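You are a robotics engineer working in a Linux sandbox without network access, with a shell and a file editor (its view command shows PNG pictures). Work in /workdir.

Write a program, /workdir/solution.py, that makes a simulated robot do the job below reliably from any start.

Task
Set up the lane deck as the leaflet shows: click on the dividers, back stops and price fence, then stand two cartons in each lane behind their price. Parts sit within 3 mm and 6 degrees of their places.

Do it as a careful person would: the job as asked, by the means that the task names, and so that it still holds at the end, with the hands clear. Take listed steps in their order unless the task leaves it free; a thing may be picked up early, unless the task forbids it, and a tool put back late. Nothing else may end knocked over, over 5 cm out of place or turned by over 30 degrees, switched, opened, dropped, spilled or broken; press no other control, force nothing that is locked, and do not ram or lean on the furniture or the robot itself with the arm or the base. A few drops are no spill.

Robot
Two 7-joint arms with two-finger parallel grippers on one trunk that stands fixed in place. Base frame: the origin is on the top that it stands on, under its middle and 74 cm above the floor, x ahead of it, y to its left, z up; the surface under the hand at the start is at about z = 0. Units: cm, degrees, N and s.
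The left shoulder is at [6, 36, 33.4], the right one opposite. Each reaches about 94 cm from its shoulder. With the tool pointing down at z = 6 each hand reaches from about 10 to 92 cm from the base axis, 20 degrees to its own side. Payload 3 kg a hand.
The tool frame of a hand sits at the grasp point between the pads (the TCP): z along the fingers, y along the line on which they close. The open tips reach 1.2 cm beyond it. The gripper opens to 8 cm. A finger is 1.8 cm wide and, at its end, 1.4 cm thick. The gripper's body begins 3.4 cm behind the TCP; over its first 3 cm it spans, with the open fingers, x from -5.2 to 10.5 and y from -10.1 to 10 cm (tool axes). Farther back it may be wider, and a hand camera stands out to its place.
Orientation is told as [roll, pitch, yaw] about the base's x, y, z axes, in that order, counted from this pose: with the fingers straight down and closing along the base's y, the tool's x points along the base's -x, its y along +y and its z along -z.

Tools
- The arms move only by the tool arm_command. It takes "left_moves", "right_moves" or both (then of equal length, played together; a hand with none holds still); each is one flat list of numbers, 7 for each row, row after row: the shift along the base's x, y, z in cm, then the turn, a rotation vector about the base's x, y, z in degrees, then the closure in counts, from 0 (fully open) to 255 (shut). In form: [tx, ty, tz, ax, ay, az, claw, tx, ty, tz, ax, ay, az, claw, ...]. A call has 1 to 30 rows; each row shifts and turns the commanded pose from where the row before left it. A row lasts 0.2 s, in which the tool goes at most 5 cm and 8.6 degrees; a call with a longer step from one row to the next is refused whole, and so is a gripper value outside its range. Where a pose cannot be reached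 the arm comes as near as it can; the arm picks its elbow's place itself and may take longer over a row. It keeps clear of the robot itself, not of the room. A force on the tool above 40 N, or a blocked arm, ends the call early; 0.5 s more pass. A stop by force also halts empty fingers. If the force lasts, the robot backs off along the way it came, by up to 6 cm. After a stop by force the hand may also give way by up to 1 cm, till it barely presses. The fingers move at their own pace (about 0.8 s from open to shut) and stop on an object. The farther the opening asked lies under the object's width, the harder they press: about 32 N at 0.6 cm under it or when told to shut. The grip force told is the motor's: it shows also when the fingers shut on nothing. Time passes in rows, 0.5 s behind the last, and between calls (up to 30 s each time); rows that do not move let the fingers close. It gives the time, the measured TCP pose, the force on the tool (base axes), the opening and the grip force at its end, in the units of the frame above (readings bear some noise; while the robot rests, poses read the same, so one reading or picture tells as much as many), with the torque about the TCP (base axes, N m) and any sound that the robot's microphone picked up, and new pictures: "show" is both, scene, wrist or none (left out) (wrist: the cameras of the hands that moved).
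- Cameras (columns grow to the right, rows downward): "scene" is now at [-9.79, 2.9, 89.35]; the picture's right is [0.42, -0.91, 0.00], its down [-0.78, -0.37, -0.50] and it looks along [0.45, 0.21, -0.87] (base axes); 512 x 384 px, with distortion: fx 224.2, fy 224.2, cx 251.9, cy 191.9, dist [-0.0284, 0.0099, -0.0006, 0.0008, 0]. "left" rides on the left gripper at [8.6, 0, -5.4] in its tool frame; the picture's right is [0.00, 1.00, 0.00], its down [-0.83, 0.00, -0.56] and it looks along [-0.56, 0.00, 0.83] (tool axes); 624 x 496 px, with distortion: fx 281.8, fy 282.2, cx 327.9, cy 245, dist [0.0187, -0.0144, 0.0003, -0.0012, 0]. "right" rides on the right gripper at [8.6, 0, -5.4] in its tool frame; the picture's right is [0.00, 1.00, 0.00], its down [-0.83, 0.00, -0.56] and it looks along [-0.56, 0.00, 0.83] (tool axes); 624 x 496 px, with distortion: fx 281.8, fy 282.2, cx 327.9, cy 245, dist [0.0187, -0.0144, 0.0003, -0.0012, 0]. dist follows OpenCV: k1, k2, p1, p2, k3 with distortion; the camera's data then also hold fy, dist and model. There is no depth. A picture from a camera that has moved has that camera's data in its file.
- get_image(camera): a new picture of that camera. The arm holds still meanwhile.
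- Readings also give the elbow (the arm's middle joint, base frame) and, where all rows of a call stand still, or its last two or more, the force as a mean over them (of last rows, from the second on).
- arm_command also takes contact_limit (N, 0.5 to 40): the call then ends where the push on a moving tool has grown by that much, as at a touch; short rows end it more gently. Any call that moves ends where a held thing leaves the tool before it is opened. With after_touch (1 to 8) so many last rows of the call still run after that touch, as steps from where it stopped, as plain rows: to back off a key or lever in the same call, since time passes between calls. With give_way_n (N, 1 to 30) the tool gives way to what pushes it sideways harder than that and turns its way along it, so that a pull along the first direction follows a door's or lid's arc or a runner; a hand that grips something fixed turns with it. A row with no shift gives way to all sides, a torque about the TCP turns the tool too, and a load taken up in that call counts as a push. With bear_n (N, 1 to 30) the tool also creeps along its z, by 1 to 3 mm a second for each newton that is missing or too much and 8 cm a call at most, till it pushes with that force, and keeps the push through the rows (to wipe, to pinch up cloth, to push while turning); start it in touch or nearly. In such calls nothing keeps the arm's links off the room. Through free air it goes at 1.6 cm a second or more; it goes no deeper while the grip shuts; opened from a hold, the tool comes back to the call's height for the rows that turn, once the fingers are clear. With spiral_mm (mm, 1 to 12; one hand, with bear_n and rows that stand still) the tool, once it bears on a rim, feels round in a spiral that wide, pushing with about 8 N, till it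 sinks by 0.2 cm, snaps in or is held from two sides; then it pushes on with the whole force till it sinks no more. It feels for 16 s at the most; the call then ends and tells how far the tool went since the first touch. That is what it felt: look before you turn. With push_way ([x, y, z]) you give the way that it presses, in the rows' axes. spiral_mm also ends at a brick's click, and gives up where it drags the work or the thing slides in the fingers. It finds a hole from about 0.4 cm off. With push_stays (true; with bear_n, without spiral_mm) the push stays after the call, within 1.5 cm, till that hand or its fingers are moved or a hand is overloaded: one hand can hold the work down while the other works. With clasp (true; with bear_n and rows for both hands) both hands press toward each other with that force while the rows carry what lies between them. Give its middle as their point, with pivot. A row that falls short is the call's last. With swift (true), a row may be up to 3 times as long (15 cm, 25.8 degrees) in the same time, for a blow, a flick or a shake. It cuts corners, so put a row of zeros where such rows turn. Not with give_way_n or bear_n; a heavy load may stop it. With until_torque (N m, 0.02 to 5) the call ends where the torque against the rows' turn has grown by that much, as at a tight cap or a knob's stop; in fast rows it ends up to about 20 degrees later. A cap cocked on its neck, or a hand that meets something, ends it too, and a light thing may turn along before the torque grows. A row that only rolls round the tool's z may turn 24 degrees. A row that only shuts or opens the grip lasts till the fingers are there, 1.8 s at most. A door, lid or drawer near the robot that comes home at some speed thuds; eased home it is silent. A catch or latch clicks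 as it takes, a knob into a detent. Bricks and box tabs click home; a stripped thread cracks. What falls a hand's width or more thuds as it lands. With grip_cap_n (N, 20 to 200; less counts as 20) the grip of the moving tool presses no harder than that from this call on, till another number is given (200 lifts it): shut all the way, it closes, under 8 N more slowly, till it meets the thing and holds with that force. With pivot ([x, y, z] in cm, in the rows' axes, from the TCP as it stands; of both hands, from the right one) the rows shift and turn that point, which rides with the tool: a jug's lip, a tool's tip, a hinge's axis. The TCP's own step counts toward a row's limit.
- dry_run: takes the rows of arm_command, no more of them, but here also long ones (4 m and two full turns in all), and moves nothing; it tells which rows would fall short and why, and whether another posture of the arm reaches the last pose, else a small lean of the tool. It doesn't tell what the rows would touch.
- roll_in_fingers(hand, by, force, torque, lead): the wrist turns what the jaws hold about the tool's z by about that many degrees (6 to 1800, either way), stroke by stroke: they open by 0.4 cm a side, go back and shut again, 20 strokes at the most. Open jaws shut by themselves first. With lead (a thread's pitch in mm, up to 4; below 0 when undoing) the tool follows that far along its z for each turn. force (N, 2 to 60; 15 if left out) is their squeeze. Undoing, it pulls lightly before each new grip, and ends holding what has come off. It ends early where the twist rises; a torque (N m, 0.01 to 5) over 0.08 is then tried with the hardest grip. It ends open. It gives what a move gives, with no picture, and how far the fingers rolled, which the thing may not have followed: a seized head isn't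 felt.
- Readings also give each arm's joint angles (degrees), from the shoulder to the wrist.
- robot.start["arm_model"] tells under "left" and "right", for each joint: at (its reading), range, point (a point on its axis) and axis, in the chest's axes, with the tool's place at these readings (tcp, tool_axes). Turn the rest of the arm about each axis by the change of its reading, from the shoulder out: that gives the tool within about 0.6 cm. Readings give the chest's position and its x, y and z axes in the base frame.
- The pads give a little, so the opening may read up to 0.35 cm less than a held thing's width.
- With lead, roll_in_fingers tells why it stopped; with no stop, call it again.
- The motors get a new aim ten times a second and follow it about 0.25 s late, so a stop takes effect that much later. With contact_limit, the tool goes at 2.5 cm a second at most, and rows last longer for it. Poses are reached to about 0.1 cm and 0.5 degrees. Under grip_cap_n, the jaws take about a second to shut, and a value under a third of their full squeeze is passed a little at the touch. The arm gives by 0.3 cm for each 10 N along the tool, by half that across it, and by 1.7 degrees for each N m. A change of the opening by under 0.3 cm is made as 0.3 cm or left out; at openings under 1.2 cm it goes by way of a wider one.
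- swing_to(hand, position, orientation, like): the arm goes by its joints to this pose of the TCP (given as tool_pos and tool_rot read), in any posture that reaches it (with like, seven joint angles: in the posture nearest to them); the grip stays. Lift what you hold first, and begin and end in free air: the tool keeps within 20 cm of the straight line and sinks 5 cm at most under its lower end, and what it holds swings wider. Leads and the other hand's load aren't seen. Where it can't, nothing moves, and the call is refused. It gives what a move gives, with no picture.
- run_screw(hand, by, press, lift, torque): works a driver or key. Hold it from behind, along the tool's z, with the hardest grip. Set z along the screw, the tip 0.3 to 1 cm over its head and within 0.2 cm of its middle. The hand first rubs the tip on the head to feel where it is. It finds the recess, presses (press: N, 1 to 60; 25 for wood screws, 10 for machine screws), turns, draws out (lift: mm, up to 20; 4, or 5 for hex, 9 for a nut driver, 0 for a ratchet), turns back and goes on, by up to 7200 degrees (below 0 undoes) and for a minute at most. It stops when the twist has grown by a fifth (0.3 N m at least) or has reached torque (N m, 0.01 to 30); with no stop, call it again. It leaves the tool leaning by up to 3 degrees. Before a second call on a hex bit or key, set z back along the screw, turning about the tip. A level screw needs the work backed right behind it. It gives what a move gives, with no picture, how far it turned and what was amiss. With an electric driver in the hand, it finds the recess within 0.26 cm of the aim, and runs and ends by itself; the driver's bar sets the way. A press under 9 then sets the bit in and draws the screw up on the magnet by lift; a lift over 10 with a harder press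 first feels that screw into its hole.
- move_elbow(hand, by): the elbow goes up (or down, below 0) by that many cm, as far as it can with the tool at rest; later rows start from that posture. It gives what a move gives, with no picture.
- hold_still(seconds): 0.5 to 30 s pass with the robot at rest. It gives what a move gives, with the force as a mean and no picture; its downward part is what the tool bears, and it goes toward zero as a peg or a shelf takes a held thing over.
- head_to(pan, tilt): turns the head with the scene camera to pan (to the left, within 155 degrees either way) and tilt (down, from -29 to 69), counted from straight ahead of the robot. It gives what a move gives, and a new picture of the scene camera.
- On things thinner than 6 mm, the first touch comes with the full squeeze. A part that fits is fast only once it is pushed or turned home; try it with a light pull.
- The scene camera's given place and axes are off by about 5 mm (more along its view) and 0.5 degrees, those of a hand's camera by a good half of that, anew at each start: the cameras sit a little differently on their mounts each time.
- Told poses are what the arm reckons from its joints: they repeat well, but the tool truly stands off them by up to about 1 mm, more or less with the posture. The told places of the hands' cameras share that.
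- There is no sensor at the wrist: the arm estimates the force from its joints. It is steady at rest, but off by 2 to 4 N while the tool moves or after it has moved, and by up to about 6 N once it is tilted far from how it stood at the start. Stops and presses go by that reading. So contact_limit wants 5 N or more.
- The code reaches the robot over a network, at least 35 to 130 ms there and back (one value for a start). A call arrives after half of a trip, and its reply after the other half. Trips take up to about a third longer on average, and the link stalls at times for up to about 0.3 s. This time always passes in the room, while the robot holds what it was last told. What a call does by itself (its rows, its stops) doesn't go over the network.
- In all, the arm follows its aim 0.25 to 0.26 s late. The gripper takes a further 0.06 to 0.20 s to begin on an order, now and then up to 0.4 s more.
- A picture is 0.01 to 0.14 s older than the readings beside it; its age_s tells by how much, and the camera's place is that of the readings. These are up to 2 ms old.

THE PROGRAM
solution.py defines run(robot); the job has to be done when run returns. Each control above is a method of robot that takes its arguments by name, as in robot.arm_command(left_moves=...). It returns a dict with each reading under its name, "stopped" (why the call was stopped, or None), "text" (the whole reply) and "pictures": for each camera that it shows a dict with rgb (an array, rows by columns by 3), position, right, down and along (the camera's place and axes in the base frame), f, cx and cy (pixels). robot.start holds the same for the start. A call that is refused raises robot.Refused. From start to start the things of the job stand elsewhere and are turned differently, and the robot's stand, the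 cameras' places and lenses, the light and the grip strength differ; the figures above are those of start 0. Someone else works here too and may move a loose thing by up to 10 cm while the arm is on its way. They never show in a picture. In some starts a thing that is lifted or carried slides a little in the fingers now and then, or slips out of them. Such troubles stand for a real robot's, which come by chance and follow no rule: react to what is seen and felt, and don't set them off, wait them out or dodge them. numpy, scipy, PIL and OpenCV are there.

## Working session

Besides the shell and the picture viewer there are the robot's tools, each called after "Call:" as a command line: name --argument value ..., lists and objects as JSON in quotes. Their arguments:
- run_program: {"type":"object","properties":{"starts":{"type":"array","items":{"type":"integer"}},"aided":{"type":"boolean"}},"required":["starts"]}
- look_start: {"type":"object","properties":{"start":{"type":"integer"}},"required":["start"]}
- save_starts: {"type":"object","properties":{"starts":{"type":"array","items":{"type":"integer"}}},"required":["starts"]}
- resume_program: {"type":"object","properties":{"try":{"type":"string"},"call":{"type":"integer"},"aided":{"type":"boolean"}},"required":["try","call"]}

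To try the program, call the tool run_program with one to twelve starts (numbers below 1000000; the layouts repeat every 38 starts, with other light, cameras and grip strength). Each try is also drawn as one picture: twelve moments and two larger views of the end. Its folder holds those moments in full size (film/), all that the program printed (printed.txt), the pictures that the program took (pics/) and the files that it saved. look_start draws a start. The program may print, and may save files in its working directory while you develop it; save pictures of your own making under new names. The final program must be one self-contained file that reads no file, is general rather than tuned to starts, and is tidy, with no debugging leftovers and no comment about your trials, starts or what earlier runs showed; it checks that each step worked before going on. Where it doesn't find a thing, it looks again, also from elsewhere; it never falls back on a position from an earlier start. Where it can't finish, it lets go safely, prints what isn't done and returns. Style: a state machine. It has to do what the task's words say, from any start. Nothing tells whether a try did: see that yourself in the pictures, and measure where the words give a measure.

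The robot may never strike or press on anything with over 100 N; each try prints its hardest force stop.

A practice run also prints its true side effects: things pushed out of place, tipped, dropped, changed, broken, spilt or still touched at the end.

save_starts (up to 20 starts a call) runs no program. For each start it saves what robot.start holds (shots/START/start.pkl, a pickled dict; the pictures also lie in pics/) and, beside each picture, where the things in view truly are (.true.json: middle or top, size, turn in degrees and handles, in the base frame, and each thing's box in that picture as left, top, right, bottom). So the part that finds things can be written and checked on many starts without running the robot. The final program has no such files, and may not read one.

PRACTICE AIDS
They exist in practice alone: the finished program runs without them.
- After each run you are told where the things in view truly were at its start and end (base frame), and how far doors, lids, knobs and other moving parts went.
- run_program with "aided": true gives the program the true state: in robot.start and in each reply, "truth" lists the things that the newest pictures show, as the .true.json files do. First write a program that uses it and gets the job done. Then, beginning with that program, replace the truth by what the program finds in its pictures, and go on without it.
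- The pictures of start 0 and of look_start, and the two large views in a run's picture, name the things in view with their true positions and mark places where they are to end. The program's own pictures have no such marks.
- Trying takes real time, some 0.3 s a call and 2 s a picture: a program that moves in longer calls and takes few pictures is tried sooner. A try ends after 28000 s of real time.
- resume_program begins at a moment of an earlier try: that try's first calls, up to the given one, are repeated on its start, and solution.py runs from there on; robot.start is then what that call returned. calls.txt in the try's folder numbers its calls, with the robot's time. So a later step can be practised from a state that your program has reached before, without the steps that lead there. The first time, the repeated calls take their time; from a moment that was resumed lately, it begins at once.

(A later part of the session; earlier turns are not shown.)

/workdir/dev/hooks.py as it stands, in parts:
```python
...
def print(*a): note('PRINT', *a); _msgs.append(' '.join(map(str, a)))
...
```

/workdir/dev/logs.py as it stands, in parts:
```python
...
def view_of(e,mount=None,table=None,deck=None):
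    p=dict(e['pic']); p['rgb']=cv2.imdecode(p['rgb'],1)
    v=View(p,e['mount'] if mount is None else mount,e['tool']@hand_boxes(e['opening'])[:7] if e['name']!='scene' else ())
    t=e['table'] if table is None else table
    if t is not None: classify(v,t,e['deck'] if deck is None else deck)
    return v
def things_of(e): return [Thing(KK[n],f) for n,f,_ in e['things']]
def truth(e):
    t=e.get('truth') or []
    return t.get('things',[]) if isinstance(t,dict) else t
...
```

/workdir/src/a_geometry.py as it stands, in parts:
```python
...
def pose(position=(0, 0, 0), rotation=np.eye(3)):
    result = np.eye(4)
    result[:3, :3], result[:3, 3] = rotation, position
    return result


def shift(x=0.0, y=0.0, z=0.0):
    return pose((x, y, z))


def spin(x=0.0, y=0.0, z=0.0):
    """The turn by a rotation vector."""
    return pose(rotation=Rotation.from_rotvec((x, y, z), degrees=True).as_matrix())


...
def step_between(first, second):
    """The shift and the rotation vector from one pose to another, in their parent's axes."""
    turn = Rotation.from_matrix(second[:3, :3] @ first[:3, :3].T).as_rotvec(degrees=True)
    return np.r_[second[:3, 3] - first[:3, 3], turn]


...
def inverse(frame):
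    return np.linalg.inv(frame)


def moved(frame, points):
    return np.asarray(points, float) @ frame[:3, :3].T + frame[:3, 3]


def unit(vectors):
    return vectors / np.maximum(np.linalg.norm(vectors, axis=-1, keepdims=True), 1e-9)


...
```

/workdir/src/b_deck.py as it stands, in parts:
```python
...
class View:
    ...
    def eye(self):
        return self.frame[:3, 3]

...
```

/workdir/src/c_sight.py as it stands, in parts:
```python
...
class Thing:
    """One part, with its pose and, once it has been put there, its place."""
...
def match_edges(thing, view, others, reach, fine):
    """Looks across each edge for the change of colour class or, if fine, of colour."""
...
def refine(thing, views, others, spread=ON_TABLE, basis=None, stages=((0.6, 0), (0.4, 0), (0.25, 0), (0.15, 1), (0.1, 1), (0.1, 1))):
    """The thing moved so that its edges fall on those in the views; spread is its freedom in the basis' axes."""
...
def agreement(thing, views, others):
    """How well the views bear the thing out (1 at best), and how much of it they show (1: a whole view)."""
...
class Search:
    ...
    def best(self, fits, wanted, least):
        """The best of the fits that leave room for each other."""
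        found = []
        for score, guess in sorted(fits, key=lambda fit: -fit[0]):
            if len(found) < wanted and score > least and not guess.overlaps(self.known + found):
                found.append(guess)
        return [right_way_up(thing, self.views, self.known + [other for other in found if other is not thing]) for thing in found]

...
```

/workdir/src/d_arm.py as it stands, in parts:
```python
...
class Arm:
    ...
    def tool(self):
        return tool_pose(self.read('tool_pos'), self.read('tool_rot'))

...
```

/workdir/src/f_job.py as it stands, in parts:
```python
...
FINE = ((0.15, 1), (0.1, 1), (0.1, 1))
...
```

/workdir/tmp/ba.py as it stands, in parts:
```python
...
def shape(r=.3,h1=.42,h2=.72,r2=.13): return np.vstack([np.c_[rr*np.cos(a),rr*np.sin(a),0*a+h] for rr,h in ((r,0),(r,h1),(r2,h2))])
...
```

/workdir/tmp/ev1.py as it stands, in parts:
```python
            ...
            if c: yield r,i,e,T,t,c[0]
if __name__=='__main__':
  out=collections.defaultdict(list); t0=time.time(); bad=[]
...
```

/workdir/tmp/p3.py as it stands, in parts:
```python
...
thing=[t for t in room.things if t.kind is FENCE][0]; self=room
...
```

View /workdir/tmp/m.png

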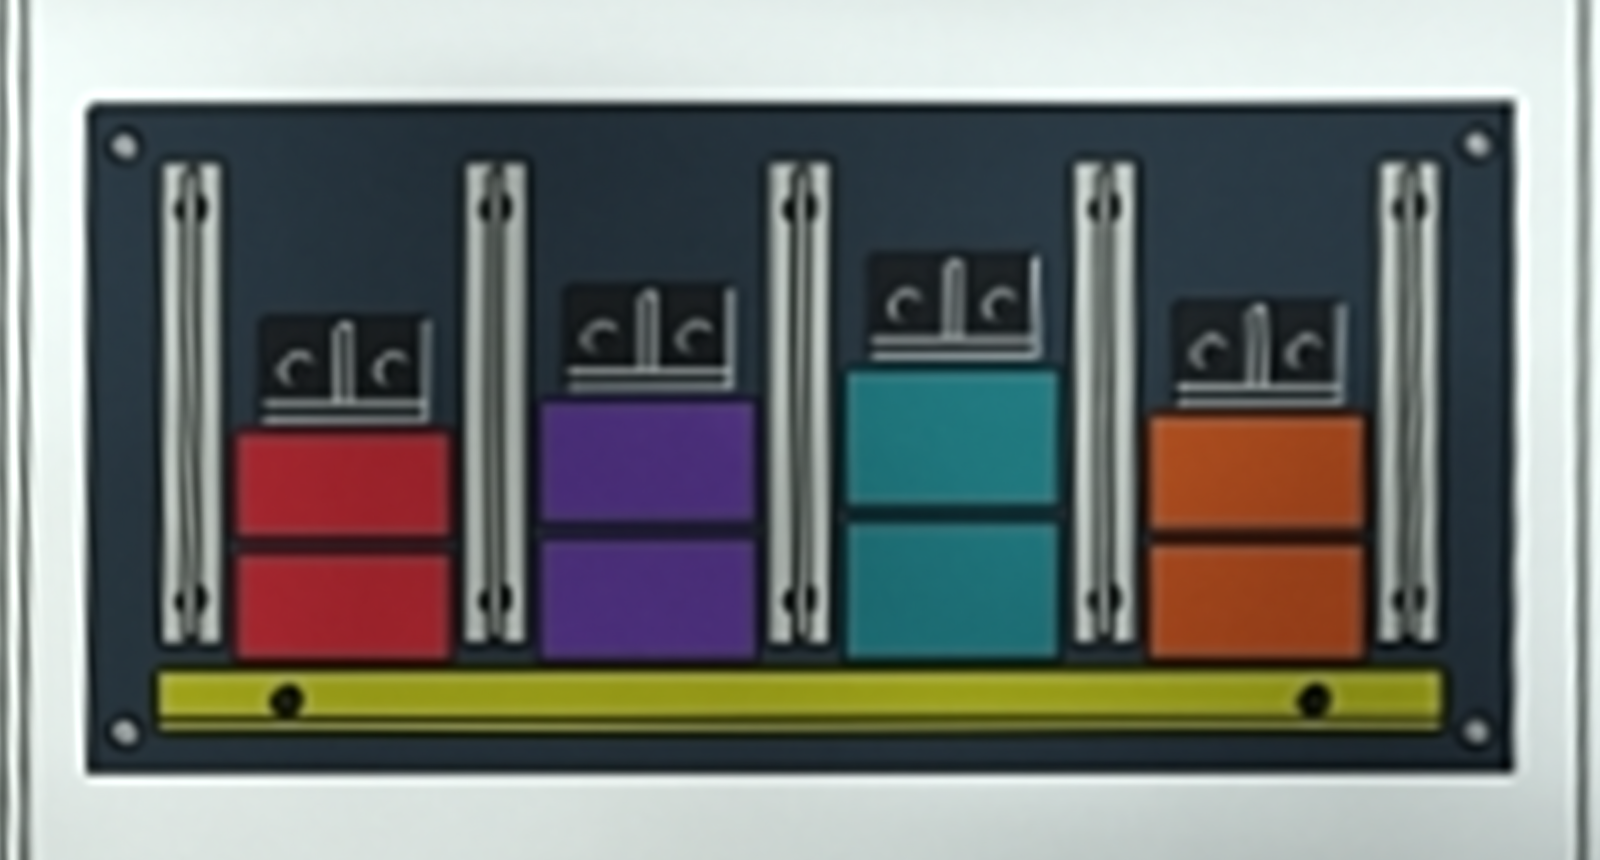

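```bash
cd /workdir; cat > tmp/hcol.py <<'E'
# collects (grip, aim) picture pairs with the truth
from dev.logs import *
import pickle
out=[]
for f in sorted(glob.glob('runs/01[5-9]*/log.pkl')+glob.glob('runs/02*/log.pkl')):
    try: l=L(f)
    except Exception: continue
    g=None
    for i,e in enumerate(l):
        if e['name'] in('grip','take_over'): g=i
        elif e['name']=='aim' and g is not None and e.get('move') and l[g].get('move') and e['things']:
            out.append((f.split('/')[1],i,l[g],e)); g=None
print(len(out)); pickle.dump(out,open('tmp/pairs.pkl','wb'))
E
python3 -m tmp.hcol; python3 - <<'E'
from dev.logs import *
import collections
o=L('tmp/pairs.pkl'); print(collections.Counter((r,) for r,i,g,e in o)); print(collections.Counter(e['things'][e['move'][0]][0] for r,i,g,e in o)); print(o[0][3]['truth'][0], o[0][3]['move'])
E
```

```text
208
Counter({('019_start0',): 26, ('017_start1',): 20, ('018_start1',): 20, ('018_start2',): 20, ('018_start12',): 19, ('019_start5',): 17, ('015_start3',): 16, ('019_start10',): 16, ('019_start7',): 15, ('017_start5',): 14, ('017_start2',): 11, ('018_start7',): 6, ('015_start2',): 4, ('015_start4',): 4})
Counter({'divider': 72, 'back stop': 53, 'air freshener carton': 22, 'flush block carton': 19, 'moth ball carton': 15, 'rose soap carton': 14, 'price fence': 13})
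{'name': 'rose soap carton', 'centre': [42.5, -28.1, 4.3], 'size': [5.5, 2.8, 8.5], 'yaw': -101.0, 'tilt': 0, 'foot_top_z': [0.0, 8.5]} (17, array([[ 0.97,  0.  ,  0.26,  0.08],
       [ 0.  , -1.  , -0.  , -0.03],
       [ 0.26,  0.  , -0.97,  3.1 ],
       [ 0.  ,  0.  ,  0.  ,  1.  ]]), array([[  1.  ,  -0.  ,   0.  ,  33.27],
       [  0.  ,   1.  ,   0.  , -19.33],
       [  0.  ,   0.  ,   1.  ,   1.4 ],
       [  0.  ,   0.  ,   0.  ,   1.  ]]), 'left')
```

```bash
cd /workdir; cat > tmp/h1.py <<'E'
from dev.logs import *
import sys, multiprocessing as mp
IN_HAND = np.array([0.6, 0.03, 0.6, 0.3, 8.0, 0.3]); FINE = ((0.15, 1), (0.1, 1), (0.1, 1))
def edgefit(thing, view, others):
    _, _, offsets, weights, _ = match_edges(thing, view, others, 0, True)
    return (weights * np.exp(-offsets ** 2)).mean() if len(offsets) else 0
def toff(e,kind,hold):
    fr=e['tool']@inverse(hold); mid=moved(fr,kind.shape.middle); c=[o for o in truth(e) if TN.get(o['name']) is kind]
    if not c: return None
    o=min(c,key=lambda o:np.linalg.norm(o['centre']-mid)); d=(o['centre']-mid)@e['tool'][:3,:3]
    return d if np.linalg.norm(d)<3 else None
def prep(p):
    r,i,g,e=p; k=e['move'][0]; th=things_of(g); kind=th[k].kind; hold=e['move'][1]
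    vg,ve=view_of(g),view_of(e); og=[t for j,t in enumerate(th) if j!=k]; oe=[t for j,t in enumerate(things_of(e)) if j!=k]
    a,b=toff(g,kind,hold),toff(e,kind,hold)
    return kind,hold,vg,ve,og,oe,(b-a if a is not None and b is not None else None)
def one(p):
    r,i,g,e=p; kind,hold,vg,ve,og,oe,true=prep(p)
    s=refine(Thing(kind,g['tool']@inverse(hold)),[vg],og,IN_HAND,g['tool'],FINE); looks=inverse(g['tool'])@s.frame
    t=refine(Thing(kind,e['tool']@looks),[ve],oe,IN_HAND,e['tool'],FINE); now=inverse(e['tool'])@t.frame
    d=moved(now,kind.shape.middle)-moved(looks,kind.shape.middle); ang=step_between(looks,now)[4]
    d0=moved(looks,kind.shape.middle)-moved(inverse(hold),kind.shape.middle)
    return '%s:%d %-6s grip %5.2f %5.2f %5.1f e%.2f a%.2f | aim %5.2f %5.2f %5.1f e%.2f a%.2f | true %s'%(r,i,kind.name[:6],d0[0],d0[2],step_between(inverse(hold),looks)[4],edgefit(s,vg,og),agreement(s,[vg],og)[0],d[0],d[2],ang,edgefit(t,ve,oe),agreement(t,[ve],oe)[0],None if true is None else true[[0,2]])
if __name__=='__main__':
    P=L('tmp/pairs.pkl')
    for s in sorted(map(one,P),key=lambda s:s.split()[1]): print(s)
E
nproc; python3 -m tmp.h1 > tmp/h1.out; python3 - <<'E'
import re,numpy as np
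rows=[l for l in open('/workdir/tmp/h1.out')]
import collections
by=collections.defaultdict(list)
for l in rows:
    m=re.match(r'(\S+) (.{6}) grip (.*?) e(\S+) a(\S+) \| aim (.*?) e(\S+) a(\S+) \| true (.*)',l)
    g=np.array(m[3].split(),float); a=np.array(m[6].split(),float); t=None if 'None' in m[9] else np.array(m[9].strip('[]').split(),float)
    k=m[2] if m[2] in('divide','back s','price ') else 'carton'
    slid=t is not None and np.abs(t).max()>.17
    if slid or np.abs(a[:2]).max()>.12 or abs(a[2])>1.5: print(l.strip())
    else: by[k].append(np.r_[g,a,float(m[4]),float(m[7]),float(m[5]),float(m[8])])
np.set_printoptions(precision=2,suppress=True,linewidth=200)
for k,v in by.items(): v=np.array(v); print(k,len(v),'\n mean',v.mean(0),'\n std ',v.std(0),'\n min ',v.min(0))
E
```

```text
2
018_start1:111 air fr grip  0.06 -0.02   0.1 e0.58 a0.94 | aim -0.31  0.14   0.0 e0.39 a0.73 | true [-0.02  0.02]
018_start12:91 air fr grip -0.13  0.10   0.6 e0.72 a1.00 | aim -0.26  0.21   0.8 e0.48 a0.72 | true [-0.    0.06]
018_start2:85 air fr grip  0.03 -0.09  -0.3 e0.71 a0.95 | aim -0.34  0.39   1.0 e0.75 a0.95 | true [0.08 0.37]
019_start0:120 air fr grip  0.07 -0.06  -0.5 e0.73 a0.79 | aim -0.20  0.10   0.8 e0.55 a0.75 | true [0.09 0.41]
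019_start0:132 air fr grip -0.09  0.05   0.2 e0.73 a0.99 | aim -0.14 -0.00   0.8 e0.51 a0.93 | true [ 0.05 -0.  ]
019_start5:69 air fr grip -0.11  0.07   0.7 e0.70 a0.99 | aim  0.18 -0.13  -0.6 e0.52 a0.67 | true [ 0.11 -0.05]
019_start7:91 air fr grip -0.12  0.06   0.9 e0.61 a0.86 | aim  0.14 -0.28  -2.2 e0.40 a0.65 | true [0.04 0.44]
017_start1:47 back s grip  0.09  0.01  -3.1 e0.78 a0.99 | aim -0.15  0.08   2.0 e0.79 a0.81 | true [0.   0.02]
017_start2:48 back s grip -0.14  0.08   0.7 e0.47 a0.74 | aim -0.02 -0.10   1.6 e0.59 a0.83 | true [-0.02  0.01]
017_start2:54 back s grip -0.21  0.40   0.2 e0.34 a0.69 | aim  0.22 -0.37  -1.2 e0.60 a0.83 | true [-0.02  0.01]
017_start5:50 back s grip -0.06  0.09   0.4 e0.96 a1.00 | aim  0.16 -0.13  -0.2 e0.84 a0.54 | true [ 0.   -0.05]
018_start1:41 back s grip  0.02 -0.02   0.3 e0.70 a0.91 | aim  0.01  0.13  -1.3 e0.77 a0.81 | true [-0.02  0.02]
018_start7:45 back s grip  0.26 -0.43   2.7 e0.37 a0.77 | aim -0.15  0.02   0.1 e0.44 a0.79 | true [-0.04 -0.02]
019_start0:62 back s grip -0.03  0.03   0.6 e0.69 a0.83 | aim  0.14 -0.09  -1.7 e0.72 a0.75 | true None
019_start0:65 back s grip  0.03 -0.03   0.4 e0.81 a0.76 | aim  0.34 -0.22   0.3 e0.53 a0.55 | true [0.27 0.01]
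019_start0:67 back s grip -0.05 -0.09  -1.0 e0.59 a0.75 | aim  0.28 -0.10   1.0 e0.73 a0.94 | true [-0.03 -0.02]
019_start10:60 back s grip  0.01  0.10  -1.5 e0.69 a0.79 | aim  0.00 -0.10   1.9 e0.64 a0.67 | true [-0.11 -0.1 ]
019_start10:69 back s grip  0.18 -0.09  -5.0 e0.52 a0.93 | aim  0.02  0.03   1.0 e0.18 a0.30 | true [-1.53  1.78]
019_start10:99 back s grip  0.10 -0.17   0.2 e0.58 a0.60 | aim  0.10 -0.01  -0.8 e0.46 a0.55 | true [0.2  0.22]
019_start10:101 back s grip -0.19  0.11  -0.4 e0.68 a0.86 | aim -0.40  0.36   0.8 e0.35 a0.52 | true [-0.04 -0.02]
019_start10:107 back s grip -0.26  0.41  -3.1 e0.57 a0.81 | aim  0.11 -0.13   0.2 e0.60 a0.64 | true [ 0.03 -0.02]
019_start5:50 back s grip -0.07  0.10   0.4 e0.99 a1.00 | aim  0.15 -0.11  -0.2 e0.88 a0.60 | true [-0.08  0.  ]
019_start7:41 back s grip  0.09 -0.22   0.3 e0.78 a0.84 | aim -0.32  0.36  -2.5 e0.46 a0.72 | true [0.04 0.44]
019_start7:50 back s grip  0.05 -0.08  -0.1 e0.70 a0.99 | aim -0.02  0.08   1.8 e0.67 a0.86 | true [ 0.04 -0.01]
015_start2:23 divide grip  0.01 -0.03  -0.4 e0.56 a0.94 | aim -0.13 -0.02   1.5 e0.76 a0.84 | true [ 0.06 -0.04]
015_start2:29 divide grip -0.02  0.07   1.1 e0.74 a0.97 | aim  0.04 -0.14  -1.4 e0.77 a0.89 | true [0.01 0.06]
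017_start1:26 divide grip -0.05  0.03   0.5 e0.65 a0.98 | aim  0.04 -0.19  -0.3 e0.64 a0.98 | true [-0.09 -0.03]
017_start1:29 divide grip  0.05  0.04   0.8 e0.59 a0.73 | aim -0.03  0.47   0.5 e0.12 a0.50 | true [-0.05  0.03]
017_start1:32 divide grip  0.12 -0.16  -1.9 e0.64 a0.95 | aim  0.08 -0.19   0.0 e0.67 a0.93 | true [0.05 0.05]
017_start1:35 divide grip -0.06  0.05   0.4 e0.68 a0.93 | aim  0.09 -0.28  -0.3 e0.68 a0.97 | true [-0.04 -0.01]
017_start2:23 divide grip -0.01  0.02   0.9 e0.71 a0.95 | aim -0.13 -0.01   0.4 e0.70 a0.87 | true [0.03 0.03]
017_start2:26 divide grip -0.06  0.03   0.7 e0.74 a0.95 | aim -0.00 -0.14   0.4 e0.77 a0.89 | true [-0.08 -0.01]
017_start5:26 divide grip  0.10 -0.12  -1.8 e0.67 a0.98 | aim  0.10 -0.15  -0.5 e0.64 a0.76 | true [ 0.04 -0.04]
017_start5:35 divide grip -0.04 -0.00   0.3 e0.86 a0.98 | aim  0.06 -0.19   0.1 e0.87 a0.87 | true [0.05 0.05]
018_start1:32 divide grip  0.14 -0.17  -1.7 e0.63 a0.96 | aim  0.01 -0.19  -0.0 e0.65 a0.93 | true [-0.08  0.03]
018_start1:35 divide grip -0.08  0.09   0.3 e0.65 a0.95 | aim  0.10 -0.28   0.1 e0.65 a0.97 | true [ 0.02 -0.  ]
018_start12:23 divide grip -0.01 -0.03   0.1 e0.77 a0.97 | aim  0.13 -0.13  -2.3 e0.61 a0.98 | true [ 0.07 -0.03]
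018_start2:23 divide grip -0.01 -0.06   0.4 e0.64 a0.96 | aim -0.15  0.06   0.7 e0.67 a0.82 | true [ 0.04 -0.05]
018_start2:26 divide grip  0.02 -0.10   0.4 e0.76 a0.91 | aim -0.25  1.45  -0.9 e0.54 a0.79 | true [-0.13  1.75]
018_start2:42 divide grip -0.05 -0.02   1.0 e0.80 a0.99 | aim -0.47  0.89  -4.1 e0.64 a0.76 | true [-0.9   1.42]
018_start7:23 divide grip  0.06 -0.16  -1.0 e0.68 a0.96 | aim -0.01  0.15   1.5 e0.62 a0.88 | true [-0.03 -0.04]
018_start7:33 divide grip  0.10  0.03   1.5 e0.58 a0.76 | aim  0.16 -0.09  -1.2 e0.78 a0.64 | true [-0.02 -0.03]
019_start0:30 divide grip  0.01 -0.13   0.6 e0.85 a0.77 | aim -0.04  0.14  -0.1 e0.73 a0.79 | true [-0.1  -0.08]
019_start0:42 divide grip -0.00 -0.32   3.6 e0.38 a0.59 | aim  0.18 -0.04  -0.2 e0.30 a0.63 | true [-0.04  0.18]
019_start0:44 divide grip -0.16  0.49   3.5 e0.39 a0.57 | aim -0.05 -0.04  -1.6 e0.52 a0.24 | true [ 0.   -0.04]
019_start0:47 divide grip -0.25  0.29  -3.2 e0.25 a0.33 | aim  0.01  0.19   3.9 e0.36 a0.32 | true [0.01 0.12]
019_start10:39 divide grip -0.02 -0.18   1.7 e0.60 a0.87 | aim  0.05 -0.15  -0.2 e0.77 a0.44 | true [-0.02 -0.01]
019_start10:42 divide grip  0.22 -0.11   1.1 e0.62 a0.48 | aim -0.14  0.09  -0.8 e0.74 a0.67 | true [0.05 0.01]
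019_start10:44 divide grip  0.55  0.21   8.2 e0.46 a0.48 | aim -0.40  0.25  -3.0 e0.52 a0.63 | true [-0.02  0.03]
019_start10:47 divide grip  0.15 -0.26  -2.5 e0.60 a0.81 | aim  0.16 -0.20  -0.8 e0.55 a0.51 | true [ 0.03 -0.  ]
019_start5:26 divide grip  0.07 -0.11  -1.6 e0.66 a0.98 | aim  0.10 -0.15  -0.8 e0.61 a0.77 | true [-0.04 -0.02]
019_start5:32 divide grip -0.01 -0.06  -0.5 e0.62 a0.98 | aim  0.12 -0.17  -1.4 e0.62 a0.83 | true [-0.    0.03]
019_start7:26 divide grip -0.00 -0.02   0.3 e0.76 a0.87 | aim  0.02  0.06   1.8 e0.67 a0.84 | true [-0.07 -0.05]
019_start7:29 divide grip -0.19  0.64   0.1 e0.25 a0.58 | aim  0.36 -0.55   1.9 e0.58 a0.63 | true [ 0.07 -0.03]
019_start7:35 divide grip  0.01 -0.00   0.1 e0.86 a0.96 | aim  0.07 -0.18   0.3 e0.83 a0.98 | true [0.04 0.  ]
017_start1:78 flush  grip  0.01 -0.03   0.3 e0.85 a0.85 | aim  0.13  0.02   0.4 e0.82 a0.84 | true [ 0.04 -0.05]
018_start1:102 flush  grip -0.03 -0.03  -0.2 e0.79 a0.85 | aim  0.14 -0.01   0.9 e0.87 a0.86 | true [-0.02 -0.  ]
018_start2:94 flush  grip  0.02 -0.09  -0.5 e0.85 a0.91 | aim  0.04 -0.02   2.6 e0.58 a0.56 | true [ 0.1  -0.03]
019_start0:114 flush  grip  0.06 -0.09  -0.5 e0.71 a0.84 | aim -0.01  0.06   1.3 e0.82 a0.83 | true [-0.2 -0.1]
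015_start3:62 price  grip  0.07  0.49   1.3 e0.79 a0.70 | aim -0.16 -0.06   0.3 e0.73 a0.87 | true None
018_start2:64 price  grip  0.02  0.00   0.1 e0.80 a0.89 | aim -0.06  0.31  -1.2 e0.83 a1.00 | true None
019_start0:77 price  grip  0.01  0.01   0.8 e0.84 a0.98 | aim -0.13  0.19  -1.3 e0.51 a0.87 | true None
019_start0:102 price  grip -0.01  0.02  -0.9 e0.16 a0.47 | aim  0.02  0.18   1.3 e0.26 a0.49 | true None
019_start10:96 price  grip -0.06 -0.14  -0.2 e0.67 a0.82 | aim -0.10  0.48   0.6 e0.64 a0.76 | true None
019_start5:57 price  grip  0.01  0.46  -1.6 e0.55 a0.74 | aim -0.10 -0.35   1.4 e0.81 a1.00 | true None
017_start1:72 rose s grip -0.00  0.01  -0.1 e0.88 a0.97 | aim  0.15  0.01   0.9 e0.71 a0.80 | true [0.08 0.01]
018_start2:88 rose s grip  0.03 -0.08  -0.1 e0.86 a0.99 | aim -0.35  0.24  -1.4 e0.64 a0.80 | true [0.06 0.04]
018_start2:106 rose s grip  0.02 -0.11  -0.0 e0.80 a0.99 | aim -0.09  0.00   2.4 e0.48 a0.74 | true [0.12 0.08]
019_start0:139 rose s grip  0.03 -0.03   0.1 e0.67 a0.95 | aim -0.13  0.17   2.0 e0.51 a0.78 | true [0.02 0.43]
carton 55 
 mean [ 0.   -0.    0.03  0.01  0.01  0.2   0.79  0.74  0.88  0.84] 
 std  [0.07 0.07 0.51 0.06 0.04 0.44 0.11 0.1  0.09 0.11] 
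 min  [-0.21 -0.17 -1.4  -0.11 -0.1  -0.8   0.45  0.32  0.61  0.4 ]
back s 36 
 mean [ 0.02 -0.01 -0.73  0.    0.01 -0.07  0.74  0.72  0.91  0.81] 
 std  [0.08 0.09 0.93 0.05 0.05 0.58 0.05 0.05 0.06 0.08] 
 min  [-0.19 -0.18 -2.7  -0.11 -0.09 -1.5   0.59  0.57  0.75  0.59]
divide 41 
 mean [ 0.02 -0.08 -0.12  0.02 -0.03  0.06  0.73  0.76  0.92  0.87] 
 std  [0.05 0.07 0.8  0.04 0.05 0.56 0.13 0.09 0.11 0.12] 
 min  [-0.08 -0.31 -2.1  -0.08 -0.12 -1.4   0.12  0.57  0.34  0.3 ]
price  7 
 mean [0.   0.25 0.71 0.   0.01 0.17 0.6  0.56 0.73 0.77] 
 std  [0.05 0.23 0.48 0.01 0.05 0.44 0.27 0.27 0.13 0.25] 
 min  [-0.09 -0.01 -0.   -0.02 -0.07 -0.6   0.15  0.09  0.45  0.34]
```

```bash
cd /workdir; cat > tmp/h2.py <<'E'
from tmp.h1 import *
def in_hand(thing, view, others, tool):
    """The held thing where the view shows it: it may have sunk between the pads and swung about them."""
    across = tool[:3, 1]
    up = unit(Z - across * across[2] - 0.01 * tool[:3, 2])
    basis = pose(tool[:3, 3], np.array([np.cross(across, up), across, up]).T)

    def worth(guess):
        sunk, swing = np.abs(step_between(np.eye(4), inverse(basis) @ guess.frame @ inverse(thing.frame) @ basis)[[2, 4]])
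        return agreement(guess, [view], others)[0] + edgefit(guess, view, others) - 0.05 * min(2, sunk / 0.4) - 0.05 * min(3, swing / 3)

    swings = [0, *(side * swing for side in (1, -1) for swing in (3, 6, 10, 15, 21, 28, 36, 45, 55, 66, 78, 90))]
    guesses = [Thing(thing.kind, basis @ shift(z=-sunk) @ spin(y=swing) @ inverse(basis) @ thing.frame) for swing in swings for sunk in (0, 0.4, 0.8, 1.2, 1.6)]
    level = guesses[:5]
    swung = sorted(guesses[5:], key=lambda g: -agreement(g, [view], others)[0])[:8]
    fits = [refine(g, [view], others, np.array([0.08, 0.05, 0.15, 0.3, 0.5, 0.3]), basis, ((0.15, 1), (0.1, 1), (0.1, 1))) for g in level]
    fits += [refine(g, [view], others, np.array([0.15, 0.05, 0.2, 0.3, 4, 0.3]), basis, ((0.4, 0), (0.25, 0), (0.15, 1), (0.1, 1), (0.1, 1))) for g in swung]
    w=[worth(f) for f in fits]; best=fits[int(np.argmax(w))]
    return best, step_between(np.eye(4), inverse(basis) @ best.frame @ inverse(thing.frame) @ basis), w
def one(p):
    r,i,g,e=p; kind,hold,vg,ve,og,oe,true=prep(p); t0=time.time()
    t=Thing(kind,e['tool']@inverse(hold)); s,st,w=in_hand(t,ve,oe,e['tool']); d=(s.middle-t.middle)@e['tool'][:3,:3]
    return dict(r=r,i=i,k=kind.name[:6],st=st,d=d,true=true,w=w,t=time.time()-t0)
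if __name__=='__main__':
    P=L('tmp/pairs.pkl'); R=sorted(map(one,P),key=lambda s:s['k']); by={}
    for o in R:
        t=o['true']; slid=t is not None and np.abs(t).max()>.17
        if slid or abs(o['st'][2])>.2 or abs(o['st'][4])>1.5: print('%s:%d'%(o['r'],o['i']),o['k'],o['st'][[0,2,4]],'d',o['d'][[0,2]],'true',None if t is None else t[[0,2]],'w',np.round(o['w'][:5],2),'%.2f'%max(o['w'][5:]))
        else: by.setdefault(o['k'],[]).append(np.r_[o['st'],max(o['w']),o['t']])
    for k,v in by.items(): print(k,len(v),np.mean(v,0),np.std(v,0),np.min(v,0)[6])
E
python3 -m tmp.h2
```

```text
015_start3:118 air fr [-0.15 -0.2   0.22] d [0.16 0.2 ] true [0.17 0.01] w [0.97 1.4  1.08 0.93 0.84] 1.44
017_start1:69 air fr [-0.04 -0.04 -3.39] d [-0.15 -0.11] true [-0.05 -0.  ] w [1.58 1.3  1.07 0.91 0.66] 1.65
017_start1:87 air fr [ 0.2  -0.03 -6.76] d [-0.36 -0.34] true [-0.06 -0.01] w [1.38 1.13 1.1  0.96 0.97] 1.61
018_start1:93 air fr [0.   0.01 2.51] d [0.13 0.11] true [ 0.09 -0.01] w [1.62 1.05 0.93 0.81 0.75] 1.68
018_start2:82 air fr [ 0.01 -0.01 -2.66] d [-0.1  -0.09] true [ 0.05 -0.  ] w [0.71 0.56 0.52 0.52 0.54] 1.32
018_start2:85 air fr [ 0.29 -0.27  0.28] d [-0.27  0.27] true [0.08 0.37] w [1.31 0.75 0.73 0.64 0.64] 1.66
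019_start0:120 air fr [ 0.11 -0.46 -0.28] d [-0.12  0.46] true [0.09 0.41] w [1.29 1.52 1.42 1.28 1.16] 1.63
019_start7:88 air fr [-0.05 -0.4  -2.74] d [-0.14  0.39] true [-0.11  0.03] w [0.84 0.49 0.52 0.48 0.47] 1.28
019_start7:91 air fr [-0.03 -0.4  -0.18] d [0.02 0.4 ] true [0.04 0.44] w [1.03 1.52 1.03 0.87 0.83] 1.53
019_start0:65 back s [-0.11 -0.03  2.88] d [0.12 0.03] true [0.27 0.01] w [0.78 0.66 0.38 0.64 0.29] 1.37
019_start10:69 back s [-0.02 -1.2  -0.03] d [-1.19 -0.2 ] true [-1.53  1.78] w [0.47 0.55 0.43 0.79 0.38] 0.77
019_start10:99 back s [-0.01 -0.04  4.23] d [0.2  0.11] true [0.2  0.22] w [0.91 0.82 0.52 0.42 0.44] 1.52
019_start10:101 back s [ 0.02 -1.65 -3.16] d [-0.95  1.34] true [-0.04 -0.02] w [0.91 0.87 0.92 0.75 0.8 ] 1.12
019_start10:107 back s [-0.05 -0.11 -1.76] d [-0.01  0.11] true [ 0.03 -0.02] w [1.28 0.94 0.85 0.78 0.72] 1.33
019_start7:41 back s [-0.07 -0.34  0.23] d [0.08 0.34] true [0.04 0.44] w [1.26 1.49 1.07 0.99 0.83] 1.51
017_start1:29 divide [-0.12 -0.    1.63] d [0.15 0.  ] true [-0.05  0.03] w [1.48 1.4  1.11 0.74 0.69] 1.53
018_start2:26 divide [ 0.1  -1.57  0.3 ] d [-0.1   1.57] true [-0.13  1.75] w [0.56 0.71 1.01 1.25 1.35] 1.35
018_start2:42 divide [ 0.06 -1.27 -0.22] d [-0.7   1.07] true [-0.9   1.42] w [0.85 0.88 1.12 1.37 1.34] 1.34
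019_start0:42 divide [-0.   -0.34 -1.49] d [-0.12  0.47] true [-0.04  0.18] w [0.99 1.1  1.02 0.68 0.71] 1.16
019_start0:47 divide [ -0.    -1.59 -55.04] d [-0.57  1.35] true [0.01 0.12] w [0.47 0.49 0.45 0.59 0.66] 0.74
019_start0:114 flush  [-0.06  0.06  0.24] d [ 0.08 -0.04] true [-0.2 -0.1] w [1.61 1.09 1.03 0.95 0.93] 1.09
015_start3:62 price  [-0.03 -0.42  1.33] d [0.07 0.45] true None w [0.7  1.24 1.07 1.   0.91] 1.49
017_start2:109 price  [ 0.   -1.56  0.01] d [0.   1.56] true None w [0.71 0.66 0.91 0.9  0.97] 0.95
018_start1:57 price  [-0.02 -0.31  0.55] d [0.04 0.29] true None w [1.68 1.7  1.23 1.08 1.03] 1.71
018_start2:64 price  [-0.01 -0.35 -1.13] d [-0.03  0.38] true None w [1.7  1.77 1.62 1.16 1.03] 1.78
019_start0:102 price  [-0.01 -1.21  3.27] d [0.07 1.29] true None w [0.71 0.87 0.9  0.9  0.75] 0.91
019_start7:64 price  [ 0.   -0.33  0.09] d [-0.08  0.32] true None w [1.69 1.75 1.47 1.13 1.12] 1.12
019_start0:139 rose s [ 0.08 -0.41  0.  ] d [0.02 0.42] true [0.02 0.43] w [1.24 1.6  1.22 1.15 0.96] 1.60
air fr 13 [ 0.05  0.01  0.    0.02  0.02 -0.    1.61  0.5 ] [0.11 0.06 0.09 0.11 0.69 0.06 0.08 0.06] 1.3674234592142485
back s 47 [-0.02  0.02  0.    0.04 -0.18 -0.02  1.5   0.48] [0.05 0.06 0.06 0.1  0.43 0.04 0.13 0.04] 0.9345217760002793
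divide 67 [-0.    0.02  0.05 -0.02  0.11  0.01  1.55  0.45] [0.06 0.05 0.06 0.1  0.29 0.13 0.2  0.03] 0.6950728107624029
flush  18 [-0.01  0.01  0.02  0.01  0.24 -0.01  1.58  0.52] [0.07 0.04 0.04 0.08 0.38 0.05 0.17 0.06] 1.0769366580937876
moth b 15 [ 0.01  0.02 -0.01  0.05  0.22 -0.    1.68  0.51] [0.05 0.05 0.07 0.07 0.46 0.03 0.07 0.04] 1.5362795083083234
price  7 [-0.    0.02 -0.06 -0.01  0.11  0.    1.68  0.45] [0.   0.05 0.08 0.1  0.51 0.13 0.07 0.04] 1.575334445888763
rose s 13 [0.03 0.03 0.   0.01 0.18 0.01 1.67 0.49] [0.1  0.06 0.07 0.1  0.34 0.03 0.13 0.03] 1.3829367299053725
```

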